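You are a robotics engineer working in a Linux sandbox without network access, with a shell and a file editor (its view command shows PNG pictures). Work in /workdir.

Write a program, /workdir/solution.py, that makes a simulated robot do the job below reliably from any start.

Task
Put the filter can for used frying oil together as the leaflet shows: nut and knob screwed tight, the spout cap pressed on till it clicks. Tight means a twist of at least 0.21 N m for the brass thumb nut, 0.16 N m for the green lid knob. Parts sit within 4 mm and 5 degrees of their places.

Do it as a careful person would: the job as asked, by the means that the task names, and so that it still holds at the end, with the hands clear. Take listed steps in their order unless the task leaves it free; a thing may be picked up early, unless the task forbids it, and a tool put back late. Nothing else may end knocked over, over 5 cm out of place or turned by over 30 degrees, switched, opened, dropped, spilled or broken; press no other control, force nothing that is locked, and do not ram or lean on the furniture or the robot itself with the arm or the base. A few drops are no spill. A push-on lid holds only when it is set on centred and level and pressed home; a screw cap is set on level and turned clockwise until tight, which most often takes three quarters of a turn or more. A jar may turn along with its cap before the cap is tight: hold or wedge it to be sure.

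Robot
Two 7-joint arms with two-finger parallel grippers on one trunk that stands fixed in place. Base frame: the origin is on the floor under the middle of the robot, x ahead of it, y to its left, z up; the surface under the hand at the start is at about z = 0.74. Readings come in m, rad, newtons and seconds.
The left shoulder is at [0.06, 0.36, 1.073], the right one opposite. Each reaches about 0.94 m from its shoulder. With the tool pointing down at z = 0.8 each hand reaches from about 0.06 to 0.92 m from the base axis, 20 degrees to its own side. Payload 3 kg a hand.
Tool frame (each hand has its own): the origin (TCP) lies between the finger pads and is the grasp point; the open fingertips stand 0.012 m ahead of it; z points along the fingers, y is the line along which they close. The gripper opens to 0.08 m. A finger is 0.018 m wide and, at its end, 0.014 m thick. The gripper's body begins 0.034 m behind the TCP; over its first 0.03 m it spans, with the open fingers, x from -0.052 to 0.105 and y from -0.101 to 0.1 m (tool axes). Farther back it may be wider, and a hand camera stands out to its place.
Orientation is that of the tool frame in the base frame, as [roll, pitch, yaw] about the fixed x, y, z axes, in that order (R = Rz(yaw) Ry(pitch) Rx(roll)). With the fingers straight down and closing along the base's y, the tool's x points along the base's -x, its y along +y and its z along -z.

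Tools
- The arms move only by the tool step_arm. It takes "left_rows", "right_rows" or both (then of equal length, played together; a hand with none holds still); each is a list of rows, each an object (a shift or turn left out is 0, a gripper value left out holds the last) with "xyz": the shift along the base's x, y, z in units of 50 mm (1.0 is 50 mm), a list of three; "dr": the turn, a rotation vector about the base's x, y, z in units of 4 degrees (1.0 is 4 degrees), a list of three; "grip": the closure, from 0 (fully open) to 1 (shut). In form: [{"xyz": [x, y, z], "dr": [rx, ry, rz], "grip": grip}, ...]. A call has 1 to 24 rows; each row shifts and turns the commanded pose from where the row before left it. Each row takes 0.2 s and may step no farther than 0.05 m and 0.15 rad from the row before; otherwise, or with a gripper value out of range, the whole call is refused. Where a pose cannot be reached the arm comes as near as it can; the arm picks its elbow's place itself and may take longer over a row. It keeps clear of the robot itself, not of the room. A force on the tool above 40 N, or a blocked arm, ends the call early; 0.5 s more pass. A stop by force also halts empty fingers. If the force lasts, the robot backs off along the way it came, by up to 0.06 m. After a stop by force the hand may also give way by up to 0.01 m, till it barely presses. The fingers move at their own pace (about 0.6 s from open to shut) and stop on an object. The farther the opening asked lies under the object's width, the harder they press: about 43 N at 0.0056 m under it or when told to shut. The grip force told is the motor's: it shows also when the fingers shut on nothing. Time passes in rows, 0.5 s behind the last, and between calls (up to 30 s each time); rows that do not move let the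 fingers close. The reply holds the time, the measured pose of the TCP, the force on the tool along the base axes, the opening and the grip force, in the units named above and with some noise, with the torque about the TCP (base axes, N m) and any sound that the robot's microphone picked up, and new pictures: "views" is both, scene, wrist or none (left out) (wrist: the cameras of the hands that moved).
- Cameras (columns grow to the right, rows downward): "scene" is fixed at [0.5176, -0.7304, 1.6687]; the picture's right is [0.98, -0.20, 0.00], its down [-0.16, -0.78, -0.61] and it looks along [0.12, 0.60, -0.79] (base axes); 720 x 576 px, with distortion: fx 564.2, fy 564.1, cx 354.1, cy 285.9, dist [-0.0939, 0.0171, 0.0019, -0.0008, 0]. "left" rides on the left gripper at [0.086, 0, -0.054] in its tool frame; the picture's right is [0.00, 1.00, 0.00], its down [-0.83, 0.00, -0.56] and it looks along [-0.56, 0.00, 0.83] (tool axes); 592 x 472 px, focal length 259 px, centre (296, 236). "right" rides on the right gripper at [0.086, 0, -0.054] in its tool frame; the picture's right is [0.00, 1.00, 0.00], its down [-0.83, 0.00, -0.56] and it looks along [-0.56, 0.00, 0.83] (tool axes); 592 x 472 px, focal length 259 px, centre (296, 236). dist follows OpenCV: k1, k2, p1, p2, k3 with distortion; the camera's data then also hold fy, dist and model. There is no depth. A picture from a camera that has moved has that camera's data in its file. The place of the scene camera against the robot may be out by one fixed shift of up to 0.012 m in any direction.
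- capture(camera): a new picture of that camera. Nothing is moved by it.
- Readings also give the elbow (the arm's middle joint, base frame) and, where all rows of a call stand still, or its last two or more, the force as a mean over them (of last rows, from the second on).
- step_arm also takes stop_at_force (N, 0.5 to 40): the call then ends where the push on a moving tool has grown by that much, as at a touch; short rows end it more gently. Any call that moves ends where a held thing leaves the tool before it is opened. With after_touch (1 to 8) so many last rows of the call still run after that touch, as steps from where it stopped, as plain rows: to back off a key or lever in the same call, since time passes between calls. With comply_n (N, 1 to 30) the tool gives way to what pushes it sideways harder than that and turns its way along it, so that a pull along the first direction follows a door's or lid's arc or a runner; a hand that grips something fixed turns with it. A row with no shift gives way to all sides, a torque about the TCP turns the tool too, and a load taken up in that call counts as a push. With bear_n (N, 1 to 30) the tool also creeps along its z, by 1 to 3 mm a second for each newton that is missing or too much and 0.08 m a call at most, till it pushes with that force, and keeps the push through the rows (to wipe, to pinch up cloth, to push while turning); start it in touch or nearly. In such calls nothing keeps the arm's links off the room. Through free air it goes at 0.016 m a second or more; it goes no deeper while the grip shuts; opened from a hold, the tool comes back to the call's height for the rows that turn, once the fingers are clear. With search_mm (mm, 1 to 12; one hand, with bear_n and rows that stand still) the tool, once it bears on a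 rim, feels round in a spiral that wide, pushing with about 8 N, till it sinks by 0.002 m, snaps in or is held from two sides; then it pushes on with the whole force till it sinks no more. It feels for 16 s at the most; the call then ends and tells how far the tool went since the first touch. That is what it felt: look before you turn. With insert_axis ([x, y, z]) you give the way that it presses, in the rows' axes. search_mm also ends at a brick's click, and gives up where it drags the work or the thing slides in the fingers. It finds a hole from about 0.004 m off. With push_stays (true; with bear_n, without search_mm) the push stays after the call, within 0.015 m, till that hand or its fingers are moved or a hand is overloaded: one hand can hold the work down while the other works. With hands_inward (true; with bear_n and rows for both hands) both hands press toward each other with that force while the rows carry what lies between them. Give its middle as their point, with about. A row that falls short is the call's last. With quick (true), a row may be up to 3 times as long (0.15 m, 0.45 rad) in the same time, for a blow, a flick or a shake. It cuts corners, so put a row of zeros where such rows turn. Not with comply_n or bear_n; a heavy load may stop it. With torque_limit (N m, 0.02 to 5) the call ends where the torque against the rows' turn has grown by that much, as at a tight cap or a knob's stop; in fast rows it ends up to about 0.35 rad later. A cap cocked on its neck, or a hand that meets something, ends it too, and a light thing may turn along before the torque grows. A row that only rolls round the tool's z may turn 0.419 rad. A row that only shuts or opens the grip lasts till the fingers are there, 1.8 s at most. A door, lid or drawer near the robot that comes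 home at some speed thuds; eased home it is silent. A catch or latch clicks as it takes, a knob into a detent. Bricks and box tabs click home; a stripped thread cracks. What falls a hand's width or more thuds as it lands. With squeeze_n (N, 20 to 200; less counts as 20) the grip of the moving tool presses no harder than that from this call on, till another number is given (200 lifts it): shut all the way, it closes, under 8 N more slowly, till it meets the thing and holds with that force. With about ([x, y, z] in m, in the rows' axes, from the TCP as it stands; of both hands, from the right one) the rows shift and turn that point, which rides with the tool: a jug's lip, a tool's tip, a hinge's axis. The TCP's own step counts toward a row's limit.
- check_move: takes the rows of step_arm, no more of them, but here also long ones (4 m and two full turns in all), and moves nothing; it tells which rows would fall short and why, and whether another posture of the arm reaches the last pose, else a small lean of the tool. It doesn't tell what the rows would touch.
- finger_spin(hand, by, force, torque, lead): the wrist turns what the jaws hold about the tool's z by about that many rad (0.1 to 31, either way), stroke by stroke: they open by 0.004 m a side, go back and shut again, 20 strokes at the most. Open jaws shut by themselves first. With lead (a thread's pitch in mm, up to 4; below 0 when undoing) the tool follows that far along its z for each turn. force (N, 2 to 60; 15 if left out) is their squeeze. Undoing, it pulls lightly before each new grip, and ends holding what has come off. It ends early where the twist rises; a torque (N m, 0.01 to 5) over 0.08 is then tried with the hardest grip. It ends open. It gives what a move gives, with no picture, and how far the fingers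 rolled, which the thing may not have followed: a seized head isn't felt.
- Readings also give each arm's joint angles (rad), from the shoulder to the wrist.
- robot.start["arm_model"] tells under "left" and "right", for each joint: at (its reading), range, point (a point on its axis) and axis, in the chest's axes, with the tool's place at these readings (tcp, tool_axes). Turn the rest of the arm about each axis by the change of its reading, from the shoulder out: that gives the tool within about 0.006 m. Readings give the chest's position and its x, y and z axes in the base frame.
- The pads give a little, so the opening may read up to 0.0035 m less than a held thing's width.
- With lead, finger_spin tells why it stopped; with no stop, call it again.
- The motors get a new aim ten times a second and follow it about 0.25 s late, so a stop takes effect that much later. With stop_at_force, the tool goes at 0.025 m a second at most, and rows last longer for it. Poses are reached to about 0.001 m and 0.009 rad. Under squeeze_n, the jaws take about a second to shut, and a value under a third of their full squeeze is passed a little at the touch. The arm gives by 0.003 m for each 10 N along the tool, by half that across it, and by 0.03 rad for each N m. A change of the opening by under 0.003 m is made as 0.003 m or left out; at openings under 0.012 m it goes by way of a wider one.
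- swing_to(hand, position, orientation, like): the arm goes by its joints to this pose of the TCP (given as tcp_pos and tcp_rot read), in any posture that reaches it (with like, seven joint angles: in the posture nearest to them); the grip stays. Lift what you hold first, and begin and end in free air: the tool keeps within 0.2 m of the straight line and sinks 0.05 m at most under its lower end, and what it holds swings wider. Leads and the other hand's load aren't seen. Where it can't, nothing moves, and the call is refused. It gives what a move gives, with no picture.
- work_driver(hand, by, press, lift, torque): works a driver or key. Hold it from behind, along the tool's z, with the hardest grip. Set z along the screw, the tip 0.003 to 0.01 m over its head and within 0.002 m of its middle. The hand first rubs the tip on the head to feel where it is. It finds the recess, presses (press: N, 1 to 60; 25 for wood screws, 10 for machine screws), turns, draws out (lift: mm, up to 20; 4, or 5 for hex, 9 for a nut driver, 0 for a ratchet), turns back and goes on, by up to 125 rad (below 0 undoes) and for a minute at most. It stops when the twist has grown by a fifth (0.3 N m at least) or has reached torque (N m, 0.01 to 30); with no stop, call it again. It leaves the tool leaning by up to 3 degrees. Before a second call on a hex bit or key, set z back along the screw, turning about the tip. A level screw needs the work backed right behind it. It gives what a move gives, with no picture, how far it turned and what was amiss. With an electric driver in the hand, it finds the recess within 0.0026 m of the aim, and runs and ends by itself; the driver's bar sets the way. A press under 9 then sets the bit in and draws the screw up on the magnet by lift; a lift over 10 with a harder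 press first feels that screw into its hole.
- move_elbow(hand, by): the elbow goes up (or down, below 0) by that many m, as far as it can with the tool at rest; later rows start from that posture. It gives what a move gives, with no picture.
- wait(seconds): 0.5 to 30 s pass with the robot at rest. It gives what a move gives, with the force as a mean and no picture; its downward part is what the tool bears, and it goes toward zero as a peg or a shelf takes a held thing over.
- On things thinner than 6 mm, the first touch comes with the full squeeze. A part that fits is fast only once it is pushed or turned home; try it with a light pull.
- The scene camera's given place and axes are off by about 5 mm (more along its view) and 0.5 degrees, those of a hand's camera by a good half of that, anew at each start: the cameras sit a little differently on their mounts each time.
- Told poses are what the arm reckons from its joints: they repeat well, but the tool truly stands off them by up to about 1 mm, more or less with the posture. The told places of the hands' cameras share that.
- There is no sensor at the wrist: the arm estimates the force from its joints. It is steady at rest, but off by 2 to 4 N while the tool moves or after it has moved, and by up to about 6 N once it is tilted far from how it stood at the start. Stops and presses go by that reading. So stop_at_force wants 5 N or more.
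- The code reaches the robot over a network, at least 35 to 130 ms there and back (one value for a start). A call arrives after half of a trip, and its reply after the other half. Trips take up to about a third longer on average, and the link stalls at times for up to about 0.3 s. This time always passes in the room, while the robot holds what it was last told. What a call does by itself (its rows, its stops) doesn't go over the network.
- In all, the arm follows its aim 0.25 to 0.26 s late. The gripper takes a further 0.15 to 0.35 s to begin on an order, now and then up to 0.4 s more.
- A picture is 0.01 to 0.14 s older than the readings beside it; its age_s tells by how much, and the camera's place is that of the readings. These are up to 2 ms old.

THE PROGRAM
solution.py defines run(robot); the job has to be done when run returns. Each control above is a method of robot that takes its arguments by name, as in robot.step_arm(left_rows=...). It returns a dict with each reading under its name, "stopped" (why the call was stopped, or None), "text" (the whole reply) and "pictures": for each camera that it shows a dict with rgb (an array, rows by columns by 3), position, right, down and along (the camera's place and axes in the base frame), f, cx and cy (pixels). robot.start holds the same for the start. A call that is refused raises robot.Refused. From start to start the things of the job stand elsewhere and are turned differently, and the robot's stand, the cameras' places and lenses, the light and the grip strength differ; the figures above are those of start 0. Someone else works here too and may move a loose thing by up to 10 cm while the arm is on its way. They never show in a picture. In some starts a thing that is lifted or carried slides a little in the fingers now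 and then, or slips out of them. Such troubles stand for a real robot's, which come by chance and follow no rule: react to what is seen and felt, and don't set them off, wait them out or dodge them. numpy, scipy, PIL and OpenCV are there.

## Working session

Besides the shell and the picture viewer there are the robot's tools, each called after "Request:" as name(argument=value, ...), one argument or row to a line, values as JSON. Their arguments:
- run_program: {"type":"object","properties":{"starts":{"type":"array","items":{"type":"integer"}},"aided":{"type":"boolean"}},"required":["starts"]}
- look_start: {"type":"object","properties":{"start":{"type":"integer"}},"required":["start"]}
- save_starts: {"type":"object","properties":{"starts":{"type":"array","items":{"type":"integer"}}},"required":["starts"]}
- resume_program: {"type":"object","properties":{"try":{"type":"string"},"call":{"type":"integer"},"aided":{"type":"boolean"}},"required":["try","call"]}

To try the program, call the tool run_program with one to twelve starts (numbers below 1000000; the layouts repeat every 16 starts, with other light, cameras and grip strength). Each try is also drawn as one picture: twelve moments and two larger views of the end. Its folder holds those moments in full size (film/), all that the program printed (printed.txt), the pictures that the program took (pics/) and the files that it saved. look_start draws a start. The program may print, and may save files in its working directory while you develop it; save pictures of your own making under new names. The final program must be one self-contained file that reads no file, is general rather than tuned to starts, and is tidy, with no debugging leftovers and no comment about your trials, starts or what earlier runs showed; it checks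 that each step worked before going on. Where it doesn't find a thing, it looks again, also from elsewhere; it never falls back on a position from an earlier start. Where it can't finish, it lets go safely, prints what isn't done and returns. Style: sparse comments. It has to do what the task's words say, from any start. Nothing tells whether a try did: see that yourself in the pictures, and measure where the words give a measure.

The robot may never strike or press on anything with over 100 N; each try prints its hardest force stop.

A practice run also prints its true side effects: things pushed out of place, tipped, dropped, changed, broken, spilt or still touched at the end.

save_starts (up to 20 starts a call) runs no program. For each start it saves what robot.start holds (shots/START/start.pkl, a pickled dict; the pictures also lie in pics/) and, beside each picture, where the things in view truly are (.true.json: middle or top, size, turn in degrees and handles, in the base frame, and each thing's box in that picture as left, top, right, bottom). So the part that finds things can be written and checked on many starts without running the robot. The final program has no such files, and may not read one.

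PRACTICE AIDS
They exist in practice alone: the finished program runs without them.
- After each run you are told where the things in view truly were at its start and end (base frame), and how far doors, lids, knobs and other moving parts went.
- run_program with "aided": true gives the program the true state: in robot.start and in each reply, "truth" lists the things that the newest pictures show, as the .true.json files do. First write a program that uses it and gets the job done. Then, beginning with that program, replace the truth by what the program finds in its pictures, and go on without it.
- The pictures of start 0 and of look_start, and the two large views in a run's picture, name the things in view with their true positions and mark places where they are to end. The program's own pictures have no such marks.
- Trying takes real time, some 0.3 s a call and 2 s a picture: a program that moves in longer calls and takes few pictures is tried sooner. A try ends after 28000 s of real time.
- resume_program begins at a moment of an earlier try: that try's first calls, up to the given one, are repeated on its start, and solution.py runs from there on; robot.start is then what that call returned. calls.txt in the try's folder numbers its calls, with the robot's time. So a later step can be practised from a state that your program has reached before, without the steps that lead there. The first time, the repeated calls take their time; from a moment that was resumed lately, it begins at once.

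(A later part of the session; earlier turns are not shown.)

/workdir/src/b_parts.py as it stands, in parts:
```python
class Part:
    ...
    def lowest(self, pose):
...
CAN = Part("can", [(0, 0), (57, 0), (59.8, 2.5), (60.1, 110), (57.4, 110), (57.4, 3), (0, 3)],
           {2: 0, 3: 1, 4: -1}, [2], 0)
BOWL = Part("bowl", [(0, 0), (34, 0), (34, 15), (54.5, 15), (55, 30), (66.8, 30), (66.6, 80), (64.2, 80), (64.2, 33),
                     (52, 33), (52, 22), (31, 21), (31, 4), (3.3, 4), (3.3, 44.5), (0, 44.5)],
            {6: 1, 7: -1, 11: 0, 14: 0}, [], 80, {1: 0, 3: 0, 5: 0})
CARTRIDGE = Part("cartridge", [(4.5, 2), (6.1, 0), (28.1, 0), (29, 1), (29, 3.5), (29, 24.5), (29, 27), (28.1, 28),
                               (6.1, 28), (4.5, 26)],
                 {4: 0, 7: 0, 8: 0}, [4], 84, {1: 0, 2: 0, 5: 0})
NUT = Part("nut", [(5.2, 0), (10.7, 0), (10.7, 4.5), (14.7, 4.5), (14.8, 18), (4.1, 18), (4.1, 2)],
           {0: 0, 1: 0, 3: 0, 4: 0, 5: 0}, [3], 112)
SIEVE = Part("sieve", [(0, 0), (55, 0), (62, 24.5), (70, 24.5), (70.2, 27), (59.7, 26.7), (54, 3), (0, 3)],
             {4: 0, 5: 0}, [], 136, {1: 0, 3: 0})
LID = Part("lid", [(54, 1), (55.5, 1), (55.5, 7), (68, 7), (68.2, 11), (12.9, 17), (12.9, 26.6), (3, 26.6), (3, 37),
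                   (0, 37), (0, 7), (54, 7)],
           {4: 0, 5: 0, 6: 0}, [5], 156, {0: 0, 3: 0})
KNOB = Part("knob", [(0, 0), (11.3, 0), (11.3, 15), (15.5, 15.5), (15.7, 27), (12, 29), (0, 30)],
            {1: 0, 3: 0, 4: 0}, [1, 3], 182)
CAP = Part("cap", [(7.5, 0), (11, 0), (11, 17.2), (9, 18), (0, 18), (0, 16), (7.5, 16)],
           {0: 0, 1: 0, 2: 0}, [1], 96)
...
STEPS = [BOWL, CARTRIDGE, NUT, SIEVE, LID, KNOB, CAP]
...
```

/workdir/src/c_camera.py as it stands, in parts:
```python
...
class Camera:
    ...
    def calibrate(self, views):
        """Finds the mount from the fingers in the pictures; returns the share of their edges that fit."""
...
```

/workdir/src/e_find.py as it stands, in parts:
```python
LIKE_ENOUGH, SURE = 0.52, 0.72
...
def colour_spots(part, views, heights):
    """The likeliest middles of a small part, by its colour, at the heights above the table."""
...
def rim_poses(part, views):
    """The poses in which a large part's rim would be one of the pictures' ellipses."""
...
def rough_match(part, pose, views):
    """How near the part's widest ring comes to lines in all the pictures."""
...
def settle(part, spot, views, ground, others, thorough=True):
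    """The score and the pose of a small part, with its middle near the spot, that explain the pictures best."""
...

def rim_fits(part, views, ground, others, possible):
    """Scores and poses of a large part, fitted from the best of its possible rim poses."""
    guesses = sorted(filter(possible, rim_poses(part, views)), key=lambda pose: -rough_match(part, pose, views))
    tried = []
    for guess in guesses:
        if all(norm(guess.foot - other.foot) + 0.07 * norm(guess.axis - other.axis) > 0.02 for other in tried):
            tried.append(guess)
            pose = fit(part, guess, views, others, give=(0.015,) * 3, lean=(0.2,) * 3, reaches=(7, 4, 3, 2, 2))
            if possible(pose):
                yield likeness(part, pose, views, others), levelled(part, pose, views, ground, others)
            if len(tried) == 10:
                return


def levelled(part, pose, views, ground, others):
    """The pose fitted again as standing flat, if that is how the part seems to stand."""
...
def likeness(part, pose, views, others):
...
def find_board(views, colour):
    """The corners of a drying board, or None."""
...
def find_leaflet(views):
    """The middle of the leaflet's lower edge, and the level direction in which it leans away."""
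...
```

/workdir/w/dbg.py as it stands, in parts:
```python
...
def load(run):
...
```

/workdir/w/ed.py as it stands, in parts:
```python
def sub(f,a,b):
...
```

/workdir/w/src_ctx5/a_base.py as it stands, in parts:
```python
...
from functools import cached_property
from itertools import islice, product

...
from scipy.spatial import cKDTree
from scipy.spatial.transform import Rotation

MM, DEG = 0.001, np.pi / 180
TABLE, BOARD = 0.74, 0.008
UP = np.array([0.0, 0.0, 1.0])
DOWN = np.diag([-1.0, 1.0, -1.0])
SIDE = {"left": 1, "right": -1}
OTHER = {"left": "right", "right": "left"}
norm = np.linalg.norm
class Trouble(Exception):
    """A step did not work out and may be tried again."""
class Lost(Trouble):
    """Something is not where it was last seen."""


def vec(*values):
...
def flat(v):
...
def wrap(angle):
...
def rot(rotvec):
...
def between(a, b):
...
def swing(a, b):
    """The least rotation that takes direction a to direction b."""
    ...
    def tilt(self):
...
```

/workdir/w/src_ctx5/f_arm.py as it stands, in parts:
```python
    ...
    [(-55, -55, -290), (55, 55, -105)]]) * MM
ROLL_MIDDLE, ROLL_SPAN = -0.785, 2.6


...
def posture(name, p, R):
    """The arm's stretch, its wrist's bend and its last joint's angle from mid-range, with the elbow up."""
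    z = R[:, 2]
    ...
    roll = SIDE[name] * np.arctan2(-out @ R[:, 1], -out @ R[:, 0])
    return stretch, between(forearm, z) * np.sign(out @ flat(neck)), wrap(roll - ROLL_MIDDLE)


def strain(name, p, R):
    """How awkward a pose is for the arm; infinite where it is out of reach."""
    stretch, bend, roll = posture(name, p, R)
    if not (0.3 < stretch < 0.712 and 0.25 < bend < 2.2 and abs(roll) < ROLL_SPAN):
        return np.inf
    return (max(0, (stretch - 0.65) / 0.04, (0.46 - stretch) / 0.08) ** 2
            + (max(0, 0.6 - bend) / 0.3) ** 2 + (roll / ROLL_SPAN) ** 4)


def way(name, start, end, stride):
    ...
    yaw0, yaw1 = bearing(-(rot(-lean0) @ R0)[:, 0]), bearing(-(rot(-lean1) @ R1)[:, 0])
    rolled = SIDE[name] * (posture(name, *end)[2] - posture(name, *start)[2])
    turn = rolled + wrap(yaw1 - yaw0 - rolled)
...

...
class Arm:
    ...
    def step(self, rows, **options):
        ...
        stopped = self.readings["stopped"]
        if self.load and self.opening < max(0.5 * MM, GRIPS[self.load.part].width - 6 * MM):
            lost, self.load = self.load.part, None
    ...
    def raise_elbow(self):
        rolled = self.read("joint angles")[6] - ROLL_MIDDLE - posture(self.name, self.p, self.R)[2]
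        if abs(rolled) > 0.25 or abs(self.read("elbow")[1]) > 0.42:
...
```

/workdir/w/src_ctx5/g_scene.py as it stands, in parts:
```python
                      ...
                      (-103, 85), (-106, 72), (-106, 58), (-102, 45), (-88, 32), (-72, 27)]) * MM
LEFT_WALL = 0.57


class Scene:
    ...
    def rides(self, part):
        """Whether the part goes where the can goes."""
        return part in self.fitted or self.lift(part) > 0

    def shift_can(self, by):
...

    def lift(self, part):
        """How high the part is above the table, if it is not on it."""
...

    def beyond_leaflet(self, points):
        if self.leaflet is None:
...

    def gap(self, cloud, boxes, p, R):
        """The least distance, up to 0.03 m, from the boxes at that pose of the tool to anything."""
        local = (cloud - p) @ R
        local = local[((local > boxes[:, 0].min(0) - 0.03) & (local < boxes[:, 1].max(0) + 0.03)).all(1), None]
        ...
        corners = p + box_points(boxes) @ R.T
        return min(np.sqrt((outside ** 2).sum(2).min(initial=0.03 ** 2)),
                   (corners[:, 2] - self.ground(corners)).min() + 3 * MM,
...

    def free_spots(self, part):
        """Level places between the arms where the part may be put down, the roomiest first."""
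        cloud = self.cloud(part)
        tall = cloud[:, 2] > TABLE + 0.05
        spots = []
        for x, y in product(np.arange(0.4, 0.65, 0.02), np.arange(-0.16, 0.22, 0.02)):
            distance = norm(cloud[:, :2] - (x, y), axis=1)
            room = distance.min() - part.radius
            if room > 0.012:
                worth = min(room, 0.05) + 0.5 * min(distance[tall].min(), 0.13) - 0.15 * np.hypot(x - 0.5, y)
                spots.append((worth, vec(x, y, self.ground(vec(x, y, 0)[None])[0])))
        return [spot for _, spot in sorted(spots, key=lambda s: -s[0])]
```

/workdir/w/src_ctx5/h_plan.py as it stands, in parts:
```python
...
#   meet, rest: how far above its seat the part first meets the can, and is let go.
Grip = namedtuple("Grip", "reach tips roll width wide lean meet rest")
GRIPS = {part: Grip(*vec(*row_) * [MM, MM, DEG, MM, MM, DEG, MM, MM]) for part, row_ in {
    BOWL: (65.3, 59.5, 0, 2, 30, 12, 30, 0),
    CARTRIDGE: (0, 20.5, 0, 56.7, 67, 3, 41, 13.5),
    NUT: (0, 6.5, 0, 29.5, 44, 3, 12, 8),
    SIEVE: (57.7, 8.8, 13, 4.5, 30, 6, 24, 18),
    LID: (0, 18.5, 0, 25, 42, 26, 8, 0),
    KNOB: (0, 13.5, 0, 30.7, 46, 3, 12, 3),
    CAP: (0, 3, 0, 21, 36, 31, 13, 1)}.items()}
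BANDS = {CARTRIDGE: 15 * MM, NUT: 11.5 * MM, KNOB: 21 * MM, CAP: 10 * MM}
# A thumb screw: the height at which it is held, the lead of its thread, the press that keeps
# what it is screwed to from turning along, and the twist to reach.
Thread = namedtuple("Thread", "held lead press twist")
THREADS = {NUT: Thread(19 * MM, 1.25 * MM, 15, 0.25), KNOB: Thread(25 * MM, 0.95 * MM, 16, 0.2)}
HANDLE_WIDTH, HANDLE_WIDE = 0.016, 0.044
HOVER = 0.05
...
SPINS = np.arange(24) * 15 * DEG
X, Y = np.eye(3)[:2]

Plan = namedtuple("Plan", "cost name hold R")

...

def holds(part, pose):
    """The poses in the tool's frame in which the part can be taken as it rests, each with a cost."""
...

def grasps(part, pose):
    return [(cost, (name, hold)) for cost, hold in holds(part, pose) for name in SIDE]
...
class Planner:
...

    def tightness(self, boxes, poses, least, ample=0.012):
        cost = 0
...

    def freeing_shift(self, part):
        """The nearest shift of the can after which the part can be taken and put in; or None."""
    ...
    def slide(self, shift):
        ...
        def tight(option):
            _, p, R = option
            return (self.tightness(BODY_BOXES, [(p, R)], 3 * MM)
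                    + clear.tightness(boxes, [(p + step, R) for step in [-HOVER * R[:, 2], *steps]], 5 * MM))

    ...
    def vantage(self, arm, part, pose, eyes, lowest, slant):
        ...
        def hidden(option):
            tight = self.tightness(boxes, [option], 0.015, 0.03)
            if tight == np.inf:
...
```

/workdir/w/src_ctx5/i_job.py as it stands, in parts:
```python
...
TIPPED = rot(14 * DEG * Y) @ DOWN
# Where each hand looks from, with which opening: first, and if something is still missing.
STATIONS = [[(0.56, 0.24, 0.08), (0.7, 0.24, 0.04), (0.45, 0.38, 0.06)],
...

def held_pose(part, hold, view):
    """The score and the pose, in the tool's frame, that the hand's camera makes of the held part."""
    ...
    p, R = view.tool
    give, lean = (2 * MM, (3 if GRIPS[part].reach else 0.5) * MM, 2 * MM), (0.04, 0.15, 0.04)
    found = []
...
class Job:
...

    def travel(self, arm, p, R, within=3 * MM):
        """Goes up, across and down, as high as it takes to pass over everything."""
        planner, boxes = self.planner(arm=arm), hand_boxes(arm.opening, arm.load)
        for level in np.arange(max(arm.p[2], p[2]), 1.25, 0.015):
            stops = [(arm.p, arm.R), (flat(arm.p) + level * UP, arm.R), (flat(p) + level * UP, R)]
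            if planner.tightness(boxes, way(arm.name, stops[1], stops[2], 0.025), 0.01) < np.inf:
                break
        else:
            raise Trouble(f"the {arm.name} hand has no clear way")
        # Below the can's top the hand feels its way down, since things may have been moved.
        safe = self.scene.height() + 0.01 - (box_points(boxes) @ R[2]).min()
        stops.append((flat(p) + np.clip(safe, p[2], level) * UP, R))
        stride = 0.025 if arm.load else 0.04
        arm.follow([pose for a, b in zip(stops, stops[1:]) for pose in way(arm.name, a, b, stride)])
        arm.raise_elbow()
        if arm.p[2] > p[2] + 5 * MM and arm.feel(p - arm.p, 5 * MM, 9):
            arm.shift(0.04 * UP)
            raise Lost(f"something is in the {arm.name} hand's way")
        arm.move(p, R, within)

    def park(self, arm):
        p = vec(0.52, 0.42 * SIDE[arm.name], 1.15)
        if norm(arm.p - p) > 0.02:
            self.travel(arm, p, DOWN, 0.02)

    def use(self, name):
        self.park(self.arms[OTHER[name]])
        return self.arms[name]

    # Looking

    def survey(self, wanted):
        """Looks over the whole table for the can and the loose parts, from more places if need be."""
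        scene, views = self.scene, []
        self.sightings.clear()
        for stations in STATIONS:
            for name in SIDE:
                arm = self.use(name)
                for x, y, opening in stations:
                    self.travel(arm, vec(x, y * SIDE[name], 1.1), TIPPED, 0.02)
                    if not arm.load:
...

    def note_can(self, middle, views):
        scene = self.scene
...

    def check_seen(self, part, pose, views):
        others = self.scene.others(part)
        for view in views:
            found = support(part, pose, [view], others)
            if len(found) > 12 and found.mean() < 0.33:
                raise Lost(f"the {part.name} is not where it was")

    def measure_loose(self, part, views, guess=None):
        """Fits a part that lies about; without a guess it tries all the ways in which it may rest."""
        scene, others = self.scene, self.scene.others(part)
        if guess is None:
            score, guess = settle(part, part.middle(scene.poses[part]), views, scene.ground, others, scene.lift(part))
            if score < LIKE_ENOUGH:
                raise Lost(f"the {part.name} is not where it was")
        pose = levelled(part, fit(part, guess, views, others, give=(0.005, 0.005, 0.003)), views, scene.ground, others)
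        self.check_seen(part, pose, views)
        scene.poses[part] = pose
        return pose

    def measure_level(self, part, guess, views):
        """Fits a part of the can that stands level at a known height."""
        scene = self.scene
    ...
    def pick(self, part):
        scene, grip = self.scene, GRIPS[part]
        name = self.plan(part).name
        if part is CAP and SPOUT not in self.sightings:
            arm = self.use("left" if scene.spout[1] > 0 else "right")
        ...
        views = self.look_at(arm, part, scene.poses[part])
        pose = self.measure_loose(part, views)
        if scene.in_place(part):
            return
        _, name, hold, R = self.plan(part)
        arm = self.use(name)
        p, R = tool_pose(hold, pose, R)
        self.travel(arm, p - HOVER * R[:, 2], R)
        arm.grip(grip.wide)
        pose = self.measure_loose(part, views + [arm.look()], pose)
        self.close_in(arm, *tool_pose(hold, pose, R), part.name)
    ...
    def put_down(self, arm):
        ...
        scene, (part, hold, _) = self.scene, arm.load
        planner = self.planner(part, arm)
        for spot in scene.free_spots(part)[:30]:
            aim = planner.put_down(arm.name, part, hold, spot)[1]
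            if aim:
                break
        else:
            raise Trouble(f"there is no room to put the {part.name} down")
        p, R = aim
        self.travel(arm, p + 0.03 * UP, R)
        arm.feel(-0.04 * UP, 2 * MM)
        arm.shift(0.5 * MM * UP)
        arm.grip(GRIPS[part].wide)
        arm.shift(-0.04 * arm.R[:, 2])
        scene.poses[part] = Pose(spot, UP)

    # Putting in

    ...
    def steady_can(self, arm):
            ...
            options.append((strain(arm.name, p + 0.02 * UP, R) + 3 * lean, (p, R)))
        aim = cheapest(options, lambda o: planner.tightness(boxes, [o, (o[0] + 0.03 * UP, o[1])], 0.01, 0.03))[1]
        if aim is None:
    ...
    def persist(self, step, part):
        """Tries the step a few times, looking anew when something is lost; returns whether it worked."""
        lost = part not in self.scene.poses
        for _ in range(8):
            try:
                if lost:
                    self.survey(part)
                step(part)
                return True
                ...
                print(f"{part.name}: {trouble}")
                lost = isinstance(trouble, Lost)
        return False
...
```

```bash
cd /workdir/w; python - <<'E'
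from ed import sub
sub('e_find.py','''def rim_fits(part, views, ground, others, possible):
    """Scores and poses of a large part, fitted from the best of its possible rim poses."""
    guesses = sorted(filter(possible, rim_poses(part, views)), key=lambda pose: -rough_match(part, pose, views))
    tried = []
    for guess in guesses:
''','''def rim_fits(part, views, ground, others, possible, hint):
    """Scores and poses of a large part, fitted from the hint and from the best of its possible rim poses."""
    guesses = sorted(filter(possible, rim_poses(part, views)), key=lambda pose: -rough_match(part, pose, views))
    tried = []
    for guess in [shift_to_fit(part, hint, views, others, 0.015)] + guesses if hint else guesses:
''')
sub('e_find.py','''            if possible(pose):
                yield likeness(part, pose, views, others), levelled(part, pose, views, ground, others)
            if len(tried) == 10:''','''            yield likeness(part, pose, views, others), levelled(part, pose, views, ground, others)
            if len(tried) == 12:''')

# scene
sub('g_scene.py','''        """Whether the part goes where the can goes."""
        return part in self.fitted or self.lift(part) > 0
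''','''        """Whether the part goes where the can goes."""
        return part in self.fitted or part.lowest(self.poses[part]) > ALOFT
''')
sub('g_scene.py','LEFT_WALL = 0.57\n','LEFT_WALL, FRONT_EDGE = 0.57, 0.36\nALOFT = TABLE + 0.06\n')
s=open('/workdir/src/g_scene.py').read()
a=s.index('    def lift(self'); b=s.index('    def beyond_leaflet')
s=s[:a]+'''    def may_be_at(self, part, pose):
        """Whether the part could have come to rest at that pose."""
        middle, low = part.middle(pose), part.lowest(pose)
        if part is self.top():
            return pose.tilt() < 12 * DEG and abs(low - TABLE - part.seat) < 0.025
        for other, place in self.others(part):
            nested = other.small != part.small or other in self.fitted and CAN in self.poses and not other.small
            if not nested and norm(middle - other.middle(place)) < (0.015 if part.small else 0.04):
                return False
        if low > ALOFT and CAN in self.poses and norm(flat(middle - self.poses[CAN].foot)) > 0.13:
            return False
        return (TABLE - 0.025 < low < self.height() + 0.03 and middle[0] > FRONT_EDGE and abs(middle[1]) < 0.62
                and self.beyond_leaflet(middle) < 0.02)

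    def locate(self, part, views, hint, thorough=True):
        """The score and the pose that explain the pictures best; unless thorough, a small part is on the table."""
        others = self.others(part)

        def possible(pose):
            return self.may_be_at(part, pose)

        if part.small:
            heights = np.arange(0.012, 0.22, 0.015) if thorough else vec((BOARD + part.height) / 2)
            spots = chain([part.middle(hint)] if hint else [], colour_spots(part, views, heights))
            spots = islice((s for s in spots if possible(Pose(s - part.height / 2 * UP, UP))), 5)
            fits = (settle(part, spot, views, self.ground, others, thorough) for spot in spots)
        else:
            fits = rim_fits(part, views, self.ground, others, possible, hint)
        best = (0, None)
        for score, pose in fits:
            if score > best[0] and possible(pose):
                best = score, pose
            if best[0] > SURE + 0.06 * (not part.small):
                break
        return best

'''+s[b:]
a=s.index('    def free_spots')
s=s[:a]+'''    def free_spots(self, part):
        """A few level places, roomy and between the arms, where the part may be put down; each with a cost."""
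        cloud = self.cloud(part)
        tall = cloud[:, 2] > TABLE + 0.05
        options, spots = [], []
        for x, y in product(np.arange(FRONT_EDGE + 0.03 + part.radius, 0.72, 0.02), np.arange(-0.4, 0.41, 0.02)):
            distance = norm(cloud[:, :2] - (x, y), axis=1)
            room = distance.min() - part.radius
            if room > 0.012:
                cost = 20 * (0.115 - min(room, 0.05) - 0.5 * min(distance[tall].min(), 0.13)) + 3 * np.hypot(x - 0.5, y)
                options.append((cost, vec(x, y, self.ground(vec(x, y, 0)[None])[0])))
        for cost, spot in sorted(options, key=lambda o: o[0]):
            if len(spots) < 5 and all(norm(spot - other) > 0.07 for _, other in spots):
                spots.append((cost, spot))
        return spots
'''
s=s.replace('''    def gap(self, cloud, boxes, p, R):
        """The least distance, up to 0.03 m, from the boxes at that pose of the tool to anything."""
''','''    def gap(self, cloud, name, boxes, p, R):
        """The least distance, up to 0.03 m, to anything from the forearm and the boxes at that pose of the tool."""
        balls = posture(name, p, R).balls
        tall = cloud[cloud[:, 2] > balls[:, 2].min() - 0.1]
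        arm = min(cdist(tall, balls).min(initial=1), balls[:, 2].min() - TABLE - BOARD) - FOREARM_RADIUS
''').replace('''        return min(np.sqrt((outside ** 2).sum(2).min(initial=0.03 ** 2)),''','''        return min(arm, np.sqrt((outside ** 2).sum(2).min(initial=0.03 ** 2)),''')
open('/workdir/src/g_scene.py','w').write(s)
sub('a_base.py','from itertools import islice, product','from itertools import chain, islice, product')
sub('a_base.py','from scipy.spatial.transform','from scipy.spatial.distance import cdist\nfrom scipy.spatial.transform')
sub('a_base.py','''    """Something is not where it was last seen."""
''','''    """Something is not where it was last seen; views are the pictures that show it."""

    def __init__(self, text, views=()):
        super().__init__(text)
        self.views = list(views)
''')

# arm
sub('f_arm.py','''ROLL_MIDDLE, ROLL_SPAN = -0.785, 2.6
''','''# The forearm as balls: from the wrist toward the elbow, and along the wrist's hinge toward the robot's middle.
FOREARM_BALLS, FOREARM_RADIUS = np.array([(0, 0), (0, 70), (90, 55), (180, 15)]) * MM, 0.068
ROLL_MIDDLE, ROLL_SPAN = -0.785, 2.6

Posture = namedtuple("Posture", "stretch bend roll balls")
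''')
sub('f_arm.py','''    """The arm's stretch, its wrist's bend and its last joint's angle from mid-range, with the elbow up."""''',
'''    """The arm's stretch, its wrist's bend, its last joint's angle from mid-range and its forearm, with the elbow up."""''')
sub('f_arm.py','''    return stretch, between(forearm, z) * np.sign(out @ flat(neck)), wrap(roll - ROLL_MIDDLE)
''','''    balls = shoulder(name) + wrist + FOREARM_BALLS @ [-forearm, SIDE[name] * np.cross(z, out)]
    return Posture(stretch, between(forearm, z) * np.sign(out @ flat(neck)), wrap(roll - ROLL_MIDDLE), balls)
''')
sub('f_arm.py','''    stretch, bend, roll = posture(name, p, R)
''','''    stretch, bend, roll, _ = posture(name, p, R)
''')
sub('f_arm.py','''    return (max(0, (stretch - 0.65) / 0.04, (0.46 - stretch) / 0.08) ** 2
            + (max(0, 0.6 - bend) / 0.3) ** 2 + (roll / ROLL_SPAN) ** 4)''','''    across = -SIDE[name] * (p[1] - 0.1 * R[1, 2])
    return (max(0, (stretch - 0.65) / 0.04, (0.46 - stretch) / 0.08) ** 2 + (max(0, across - 0.1) / 0.06) ** 2
            + (max(0, 0.6 - bend) / 0.3) ** 2 + (roll / ROLL_SPAN) ** 4)''')
s=open('/workdir/src/f_arm.py').read()
s=s.replace('posture(name, *end)[2] - posture(name, *start)[2]','posture(name, *end).roll - posture(name, *start).roll').replace('posture(self.name, self.p, self.R)[2]','posture(self.name, self.p, self.R).roll')
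s=s.replace('GRIPS[self.load.part].width','grip_for(self.load.part, self.load.hold).width')
open('/workdir/src/f_arm.py','w').write(s)

# plan
s=open('/workdir/src/h_plan.py').read()
a=s.index('Grip = namedtuple'); b=s.index('BANDS =')
s=s[:a]+'''Grip = namedtuple("Grip", "reach tips roll width wide lean meet rest")
GRIPS, UNDERSIDE_GRIPS = (
    {part: Grip(*vec(*values) * [MM, MM, DEG, MM, MM, DEG, MM, MM]) for part, values in table.items()} for table in (
        {BOWL: (65.3, 59.5, 0, 2, 30, 12, 30, 0),
         CARTRIDGE: (0, 20.5, 0, 56.7, 67, 3, 41, 13.5),
         NUT: (0, 6.5, 0, 29.5, 44, 3, 12, 8),
         SIEVE: (57.7, 8.8, 13, 4.5, 30, 6, 24, 18),
         LID: (0, 18.5, 0, 25, 42, 26, 8, 0),
         KNOB: (0, 13.5, 0, 30.7, 46, 3, 12, 3),
         CAP: (0, 3, 0, 21, 36, 31, 13, 1)},
        {BOWL: (0, 12, 0, 67, 80, 0, 0, 0),
         LID: (54.8, 4.8, 0, 2, 16, 0, 0, 0)}))
'''+s[b:]
a=s.index('def holds('); b=s.index('def grasps')
s=s[:a]+'''def grip_for(part, hold):
    return UNDERSIDE_GRIPS[part] if part in UNDERSIDE_GRIPS and hold.axis[2] > 0 else GRIPS[part]


def holds(part, pose):
    """The poses in the tool's frame in which the part can be taken as it rests, each with a cost."""
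    for lean in np.arange(-180, 180, 5) * DEG:
        R, below = rot(lean * Y) @ DOWN, abs(lean) > np.pi / 2
        cost = 3 * abs(lean) if stands(pose) else 6 * abs(lean) + 8 * max(0, abs(lean) - STEEPEST)
        if abs(abs(lean) - pose.tilt()) > (36 * DEG if stands(pose) else STEEPEST):
            continue
        if part.small and not stands(pose):
            for back, along in product(vec(0, 3.5, 7) * MM, vec(0, 4) * MM):
                toward_hand = (back + max(0, part.radius - 0.022)) * -R[:, 2] + along * np.sign(np.cos(lean)) * UP
                yield cost + (back / 0.006) ** 2 + along / 0.004, Pose(0 * UP, UP).into(BANDS[part] * UP + toward_hand, R)
        elif min(abs(lean), np.pi - abs(lean)) < MOST_LEAN.get((part, below), -1 if below else 36) * DEG:
            grip = (UNDERSIDE_GRIPS if below else GRIPS)[part]
            height = grip.tips + (10.5 * np.cos(lean) + 9 * abs(np.sin(lean)) * np.sign(np.cos(lean))) * MM
            for side in (1, -1) if grip.reach else (1,):
                yield cost, Pose(0 * UP, UP).into(vec(0, side * grip.reach, height), rot(-side * grip.roll * X) @ R)


'''+s[b:]
s=s.replace('BANDS = {CARTRIDGE: 15 * MM,','''# How far, in degrees, the hand may lean off a large part's axis on its top and on its underside.
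MOST_LEAN = {(BOWL, False): 41, (BOWL, True): 56, (SIEVE, False): 1, (LID, False): 41, (LID, True): 41}
STEEPEST = 68 * DEG
BANDS = {CARTRIDGE: 14 * MM,''')
a=s.index('    def tightness'); b=s.index('    def freeing_shift')
s=s[:a]+'''    def tightness(self, name, boxes, poses, least, ample=0.012):
        cost = 0
        for p, R in poses:
            gap = self.scene.gap(self.cloud, name, boxes, p, R)
            if gap < least:
                return np.inf
            cost = max(cost, 2 * max(0, 1 - gap / ample) ** 2)
        return cost

    def reach(self, name, part, hold, pose, least=2.5 * MM, bias=lambda p, R: 0):
        """The cost and the turn of the tool with which that hand best has the part at that pose."""
        boxes = hand_boxes(grip_for(part, hold).wide)
        options = [(strain(name, p, R) + strain(name, p - HOVER * R[:, 2], R) + bias(p, R), (p, R))
                   for p, R in tool_poses(hold, pose)
                   if -R[2, 2] > np.cos(STEEPEST) and p[2] + (CORNERS @ R[2]).min() > TABLE]
        cost, best = cheapest(options, lambda o: self.tightness(
            name, boxes, [(o[0] - back * o[1][:, 2], o[1]) for back in (0, 0.02, HOVER)], least))
        return cost, best and best[1]

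    def put_in(self, name, part, hold):
        """The cost and the turn of the tool for putting the held part into its place."""
        if abs(lean_of(hold)) > GRIPS[part].lean:
            return np.inf, None
        # The cap's hand comes from the spout's side with its camera low, which leaves room for the other hand.
        if part is CAP and (SIDE[name] * self.scene.spout[1] < 0 or lean_of(hold) > 0):
            return np.inf, None
        pose = Pose(self.scene.seat(part).at(GRIPS[part].rest + 8 * MM * (part is SIEVE)), UP)
        # A part that is screwed on starts with the wrist wound back.
        return self.reach(name, part, hold, pose, 0.1 * MM,
                          lambda p, R: 2 * (part in THREADS) * (1 - SIDE[name] * posture(name, p, R).roll / ROLL_SPAN))

    def put_down(self, name, part, hold, spots):
        """The cost and the tool's pose for leaving the held part at one of the spots, as upright as may be."""
        lean, boxes, best = lean_of(hold), hand_boxes(grip_for(part, hold).wide), (np.inf, None)
        least = max(0, abs(lean) - STEEPEST)
        for tip in np.arange(least, min(abs(lean), 112 * DEG if part.small else 82 * DEG) + 0.01, 5 * DEG):
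            level = swing(DOWN @ rot(np.sign(lean) * tip * Y) @ hold.axis, UP) @ DOWN
            pose = hold.out_of(0 * UP, level)
            offset = -flat(part.middle(pose)) - part.lowest(pose) * UP
            if 8 * (tip - least) < best[0] and offset[2] + (CORNERS @ level[2]).min() > 0:
                options = [(cost + 8 * (tip - least) + strain(name, p, R) + strain(name, p + 0.1 * UP, R), (p, R))
                           for (cost, spot), turn in product(spots, rot(SPINS[::2, None] * UP))
                           for p, R in [(spot + turn @ offset, turn @ level)]]
                best = min(best, cheapest(options, lambda o: self.tightness(
                    name, boxes, [(o[0] + 3 * MM * UP - back * o[1][:, 2], o[1]) for back in (0, HOVER)], 3 * MM)),
                    key=lambda b: b[0])
        return best

    def direct(self, part, pose, options):
        """The best way to take the part that lets the same hand put it in."""
        def total(option):
            name, hold = option
            cost = self.put_in(name, part, hold)[0]
            return cost if cost == np.inf else cost + self.reach(name, part, hold, pose)[0]

        cost, best = cheapest(options, total)
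        return best and Plan(cost, *best, self.reach(best[0], part, best[1], pose)[1])

    def detour(self, part, pose, options):
        """The best way to take the part so as to put it down again where it can be taken better."""
        spots = self.good_spots(part)

        def total(option):
            name, hold = option
            cost = self.reach(name, part, hold, pose)[0]
            return cost if cost == np.inf else cost + self.put_down(name, part, hold, spots)[0]

        cost, best = cheapest(options if spots else [], total)
        return best and Plan(cost, *best, self.reach(best[0], part, best[1], pose)[1])

    def good_spots(self, part):
        """The free spots from which the part can go straight into its place."""
        return [(cost, spot) for cost, spot in self.scene.free_spots(part)
                if self.direct(part, Pose(spot, UP), grasps(part, Pose(spot, UP)))]

    def take(self, part, options=None):
        pose = self.scene.poses[part]
        options = options or grasps(part, pose)
        return self.direct(part, pose, options) or not self.scene.in_place(part) and self.detour(part, pose, options)

'''+s[b:]
s=s.replace('''            _, p, R = option
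            return (self.tightness(BODY_BOXES, [(p, R)], 3 * MM)
                    + clear.tightness(boxes,''','''            name, p, R = option
            return (self.tightness(name, BODY_BOXES, [(p, R)], 3 * MM)
                    + clear.tightness(name, boxes,''')
s=s.replace('tight = self.tightness(boxes, [option]','tight = self.tightness(arm.name, boxes, [option]')
s=s.replace('X, Y = np.eye(3)[:2]\n','X, Y = np.eye(3)[:2]\nCORNERS = box_points(BODY_BOXES)\n')
open('/workdir/src/h_plan.py','w').write(s)

# job
s=open('/workdir/src/i_job.py').read()
a=s.index('# Where each hand looks from'); b=s.index('def held_pose')
s=s[:a]+'''# Where each hand looks from, turned how far inward and with which opening: first, and while something is missing.
STATIONS = [[(0.56, 0.24, 0, 0.08), (0.7, 0.24, 0, 0.04), (0.45, 0.38, 0, 0.06)],
            [(0.76, 0.17, 90, 0.08), (0.55, 0.2, 90, 0.08)],
            [(0.42, 0.05, 0, 0.08), (0.62, 0.03, 0, 0.08), (0.66, 0.4, 0, 0.08)]]


'''+s[b:]
s=s.replace('(3 if GRIPS[part].reach else 0.5)','(3 if grip_for(part, hold).reach else 0.5)')
a=s.index('    def travel'); b=s.index('    def note_can')
s=s[:a]+'''    def travel(self, arm, p, R, within=3 * MM):
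        """Goes up, across and down, as high as it takes to pass over everything."""
        boxes, levels = hand_boxes(arm.opening, arm.load), np.arange(max(arm.p[2], p[2]), 1.25, 0.015)
        # The robot keeps its hands apart by itself if no way is well clear of the other one.
        for planner, level in product((self.planner(arm=arm), self.planner()), levels):
            stops = [(arm.p, arm.R), (flat(arm.p) + level * UP, arm.R), (flat(p) + level * UP, R)]
            if planner.tightness(arm.name, boxes, way(arm.name, stops[1], stops[2], 0.025), 0.01) < np.inf:
                break
        else:
            raise Trouble(f"the {arm.name} hand has no clear way")
        # Below the can's top the hand feels its way down, since things may have been moved.
        safe = self.scene.height() + 0.01 - (box_points(boxes) @ R[2]).min()
        stops.append((flat(p) + np.clip(safe, p[2], level) * UP, R))
        stride = 0.025 if arm.load else 0.04
        arm.follow([pose for a, b in zip(stops, stops[1:]) for pose in way(arm.name, a, b, stride)])
        arm.raise_elbow()
        if arm.p[2] > p[2] + 5 * MM and arm.feel(p - arm.p, 5 * MM, 9):
            arm.shift(0.04 * UP)
            raise Lost(f"something is in the {arm.name} hand's way")
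        arm.move(p, R, within)

    def park(self, arm):
        p = vec(0.52, 0.42 * SIDE[arm.name], 1.15)
        if norm(arm.p - p) > 0.02:
            self.travel(arm, p, rot(-SIDE[arm.name] * 80 * DEG * UP) @ DOWN, 0.02)

    def use(self, name):
        self.park(self.arms[OTHER[name]])
        return self.arms[name]

    # Looking

    def survey(self, wanted, views):
        """Looks over the whole table for the can and the loose parts, from more places if need be."""
        scene = self.scene
        self.sightings.clear()
        for stations in STATIONS:
            for name in SIDE:
                arm = self.use(name)
                for x, y, yaw, opening in stations:
                    self.travel(arm, vec(x, y * SIDE[name], 1.1), rot(-SIDE[name] * yaw * DEG * UP) @ TIPPED, 0.02)
                    if not arm.load:
                        arm.grip(opening)
                    views.append(arm.look())
            if stations is STATIONS[1] and CAN in scene.poses:
                views += self.look_at(arm, scene.top(), scene.poses[scene.top()], 0.1)
            if not self.calibrated:
                for arm in self.arms.values():
                    arm.camera.calibrate([view for view in views if view.camera is arm.camera])
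                boards = [find_board(views, colour) for colour in ("purple board", "green board")]
                scene.boards, scene.leaflet = [b for b in boards if b is not None], find_leaflet(views)
                self.calibrated = True
            score = self.identify(views, wanted)
            if score > 0.62:
                return
        if not score or wanted not in scene.poses and not self.holder():
            raise Lost(f"the {wanted.name if score else 'can'} is not to be seen")

    def identify(self, views, wanted):
        """Finds the can and the loose parts; returns how sure the wanted one is, or 0 if the can is not found."""
        scene, top, held = self.scene, self.scene.top(), self.holder() and self.holder().load.part
        loose = [part for part in sorted(STEPS, key=lambda part: -part.radius)
                 if part not in scene.fitted and part not in self.fastened and part is not held]
        known, scene.poses, scores = scene.poses, {}, {}

        def find(part, least):
            if part not in scene.poses:
                scores[part], pose = scene.locate(part, views, known.get(part), part is wanted)
                scene.poses.update({part: pose} if scores[part] > least else {})

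        for least, part in product((SURE, LIKE_ENOUGH), [top] + [part for part in loose if not part.small]):
            find(part, least)
        can = scene.poses.get(top)
        # The part whose turn it is may have come to rest on the can and hide its top.
        if not can and wanted in scene.poses and scene.rides(wanted):
            can = scene.poses[wanted] if scene.poses[wanted].tilt() < 4 * DEG else known.get(top)
        if not can:
            scene.poses = known
            return 0
        scene.spout = 0 * UP
        self.note_can(can.foot, views)
        scene.poses.update({part: scene.seat(part) for part in self.fastened})
        for part in sorted((part for part in loose if part.small), key=lambda part: part is wanted):
            find(part, LIKE_ENOUGH)
        # What is out of sight is still kept clear of, and looked for first, where it was.
        scene.poses.update({part: known[part] for part in loose if part in known and part not in scene.poses})
        return max(scores[wanted], 0.01) if wanted in loose else 1

'''+s[b:]
a=s.index('    def check_seen'); b=s.index('    def measure_level')
s=s[:a]+'''    def check_seen(self, part, pose, views):
        others = self.scene.others(part)
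        for view in views:
            found = support(part, pose, [view], others)
            if len(found) > 12 and found.mean() < 0.33:
                raise Lost(f"the {part.name} is not where it was", views[-1:])

    def measure_loose(self, part, views, anew):
        """Fits a part that lies about, where it was or, if anew, wherever and however it shows best."""
        scene, others = self.scene, self.scene.others(part)
        guess = scene.poses.pop(part)
        if anew:
            score, guess = scene.locate(part, views, guess)
            if score < LIKE_ENOUGH:
                raise Lost(f"the {part.name} is not where it was", views[-1:])
        pose = levelled(part, fit(part, guess, views, others, give=(0.005, 0.005, 0.003)), views, scene.ground, others)
        self.check_seen(part, pose, views)
        scene.poses[part] = pose
        return pose

'''+s[b:]
s=s.replace('''        scene, grip = self.scene, GRIPS[part]
        name = self.plan(part).name
''','''        scene, name = self.scene, self.plan(part).name
''')
s=s.replace('''        pose = self.measure_loose(part, views)
        if scene.in_place(part):
            return
        _, name, hold, R = self.plan(part)
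        arm = self.use(name)
''','''        pose = self.measure_loose(part, views, anew=True)
        if scene.in_place(part):
            return
        _, name, hold, R = self.plan(part)
        arm, grip = self.use(name), grip_for(part, hold)
''')
s=s.replace('self.measure_loose(part, views + [arm.look()], pose)','self.measure_loose(part, views + [arm.look()], anew=False)')
a=s.index('        planner = self.planner(part, arm)\n        for spot in'); b=s.index('    # Putting in')
s=s[:a]+'''        planner = self.planner(part, arm)
        aim = (planner.put_down(arm.name, part, hold, planner.good_spots(part))[1]
               or planner.put_down(arm.name, part, hold, scene.free_spots(part))[1])
        if aim is None:
            raise Trouble(f"there is no room to put the {part.name} down")
        p, R = aim
        self.travel(arm, p + 0.03 * UP, R)
        arm.feel(-0.04 * UP, 2 * MM)
        arm.shift(0.5 * MM * UP)
        spot = flat(part.middle(hold.out_of(arm.p, arm.R)))
        arm.grip(grip_for(part, hold).wide)
        scene.poses[part] = Pose(spot + scene.ground(spot[None])[0] * UP, UP)
        arm.shift(-(HOVER if part.small else 2 * HOVER) * arm.R[:, 2])

'''+s[b:]
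s=s.replace('planner.tightness(boxes, [o, (o[0] + 0.03 * UP, o[1])], 0.01, 0.03))[1]','planner.tightness(arm.name, boxes, [o, (o[0] + 0.03 * UP, o[1])], 0.01, 0.03))[1]')
s=s.replace('''        lost = part not in self.scene.poses
        for _ in range(8):
            try:
                if lost:
                    self.survey(part)
''','''        last = None
        for _ in range(12):
            try:
                if isinstance(last, Lost) or part not in self.scene.poses and not self.holder():
                    self.survey(part, getattr(last, "views", []))
''').replace('lost = isinstance(trouble, Lost)','last = trouble')
open('/workdir/src/i_job.py','w').write(s)
sub('h_plan.py','HANDLE_WIDTH, HANDLE_WIDE = 0.016','HANDLE_WIDTH, HANDLE_WIDE = 0.0145')
E
cat > t6.py <<'E'
from t5 import *
import itertools
class FakeJob(Job):
    def __init__(s,sc): s.scene=sc; s.arms={}; s.fastened=set(sc.fitted)&{NUT,KNOB,CAP}
only=sys.argv[2:] 
for name,views,T,sc in itertools.islice(sets(),int(sys.argv[1]),None,2):
    if name[:3]>'027' or only and not any(o in name for o in only): continue
    if ' v' in name and name[4:] not in ('start0 v0','start0 v11','start0 v72','start0 v101','start1 v17','start11 v16','start11 v27','start11 v46','start11 v62','start13 v40','start2 v66','start4 v49','start6 v17','start6 v29','start9 v22','start9 v67') and not name.endswith(' v0'): continue
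    if sc is None:
        sc=Scene(); b=[find_board(views,c) for c in ("purple board","green board")]; sc.boards=[x for x in b if x is not None]; sc.leaflet=find_leaflet(views)
    sc.poses={}
    wanted=next((p for p in STEPS if p not in sc.fitted),KNOB); j=FakeJob(sc); t0=time.time()
    r=j.identify(views,wanted); out=[]
    for p in [sc.top()]+[p for p in STEPS if p not in sc.fitted]:
        if p not in sc.poses: out.append(p.name.upper()+' MISSING'); continue
        if p not in T: out.append(p.name+' ?'); continue
        e=norm(p.middle(sc.poses[p])-T[p]['centre'])*1000; dt=sc.poses[p].tilt()/DEG-T[p]['tilt']
        if e>4 or abs(dt)>6: out.append(f"{p.name} {e:.0f}mm {sc.poses[p].tilt()/DEG:.0f}/{T[p]['tilt']}")
    print(name,wanted.name,round(r,2),'leaf',sc.leaflet and np.round(sc.leaflet[0][:2],2),' | '.join(out),round(time.time()-t0),'s',flush=True)
E
export OMP_NUM_THREADS=1; (python t6.py 0 > o0.txt 2>&1 & python t6.py 1 > o1.txt 2>&1; wait); cat o0.txt o1.txt | sort
```

```text
017_start2 bowl 0.69 leaf [ 0.84 -0.38] nut 3mm 13/0 8 s
018_start0 bowl 0.66 leaf [ 0.94 -0.36]  8 s
018_start1 bowl 0.57 leaf [ 0.84 -0.26] bowl 32mm 178/0 7 s
018_start10 bowl 0.52 leaf [ 0.84 -0.26] bowl 32mm 169/11 | knob 2mm 86/77 8 s
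018_start12 bowl 0.57 leaf [ 0.84 -0.14] bowl 21mm 167/12 7 s
018_start13 bowl 0.38 leaf [ 0.89 -0.19] can 89mm 0/0 | BOWL MISSING | cap 1mm 15/89 7 s
018_start14 bowl 0.6 leaf [ 0.89 -0.31] bowl 32mm 179/0 6 s
018_start15 bowl 0.65 leaf [ 0.84 -0.16]  7 s
018_start3 bowl 0.57 leaf [ 0.89 -0.31] bowl 30mm 180/0 | nut 1mm 12/0 6 s
018_start5 bowl 0.57 leaf [ 0.84 -0.31] bowl 32mm 179/0 7 s
018_start7 bowl 0.56 leaf [ 0.94 -0.26] bowl 31mm 179/0 7 s
018_start8 bowl 0.54 leaf [ 0.88 -0.24] bowl 25mm 179/0 8 s
027_start0 v0 bowl 0.61 leaf [ 0.94 -0.36] nut 1mm 13/0 11 s
027_start0 v101 cap 0.83 leaf [ 0.94 -0.36]  4 s
027_start0 v11 bowl 0.66 leaf [ 0.94 -0.36]  12 s
027_start0 v72 cap 0.83 leaf [ 0.94 -0.36]  4 s
027_start1 v0 bowl 0.55 leaf [ 0.84 -0.25] bowl 31mm 178/0 10 s
027_start1 v17 cartridge 0.89 leaf [ 0.84 -0.25]  9 s
027_start11 v0 bowl 0.75 leaf [ 0.84 -0.36]  9 s
027_start11 v16 cartridge 0.85 leaf [ 0.84 -0.36]  9 s
027_start11 v27 cartridge 0.88 leaf [ 0.84 -0.36]  9 s
027_start11 v46 nut 0.8 leaf [ 0.84 -0.36]  8 s
027_start11 v62 nut 0.76 leaf [ 0.84 -0.36] nut 1mm 0/180 8 s
027_start13 v0 bowl 0.38 leaf [ 0.89 -0.19] BOWL MISSING | cap 3mm 13/89 12 s
027_start13 v40 sieve 0.74 leaf [ 0.89 -0.19] cap 7mm 0/88 11 s
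027_start2 v0 bowl 0.7 leaf [ 0.84 -0.38] nut 2mm 12/0 | cap 0mm 96/89 10 s
027_start2 v66 cap 0.72 leaf [ 0.84 -0.38] cap 0mm 96/89 4 s
027_start4 v0 bowl 0.58 leaf [ 0.83 -0.32] bowl 31mm 179/0 10 s
027_start4 v49 knob 0.78 leaf [ 0.83 -0.32]  5 s
027_start6 v0 bowl 0.74 leaf [ 0.89 -0.21]  8 s
027_start6 v17 cartridge 0.89 leaf [ 0.89 -0.21]  9 s
027_start6 v29 cartridge 0.46 leaf [ 0.89 -0.21] CARTRIDGE MISSING 19 s
027_start9 v0 bowl 0.57 leaf [ 0.84 -0.31] bowl 31mm 179/0 11 s
027_start9 v22 cartridge 0.8 leaf [ 0.84 -0.31]  11 s
027_start9 v67 lid 0.77 leaf [ 0.84 -0.31]  6 s
```

```bash
cd /workdir && ls && wc -l src/*.py
```

```text
pics
runs
shots
solution.py
src
start0
w
   95 src/a_base.py
   98 src/b_parts.py
  219 src/c_camera.py
   63 src/d_fit.py
  214 src/e_find.py
  152 src/f_arm.py
  154 src/g_scene.py
  256 src/h_plan.py
  530 src/i_job.py
 1781 total
```

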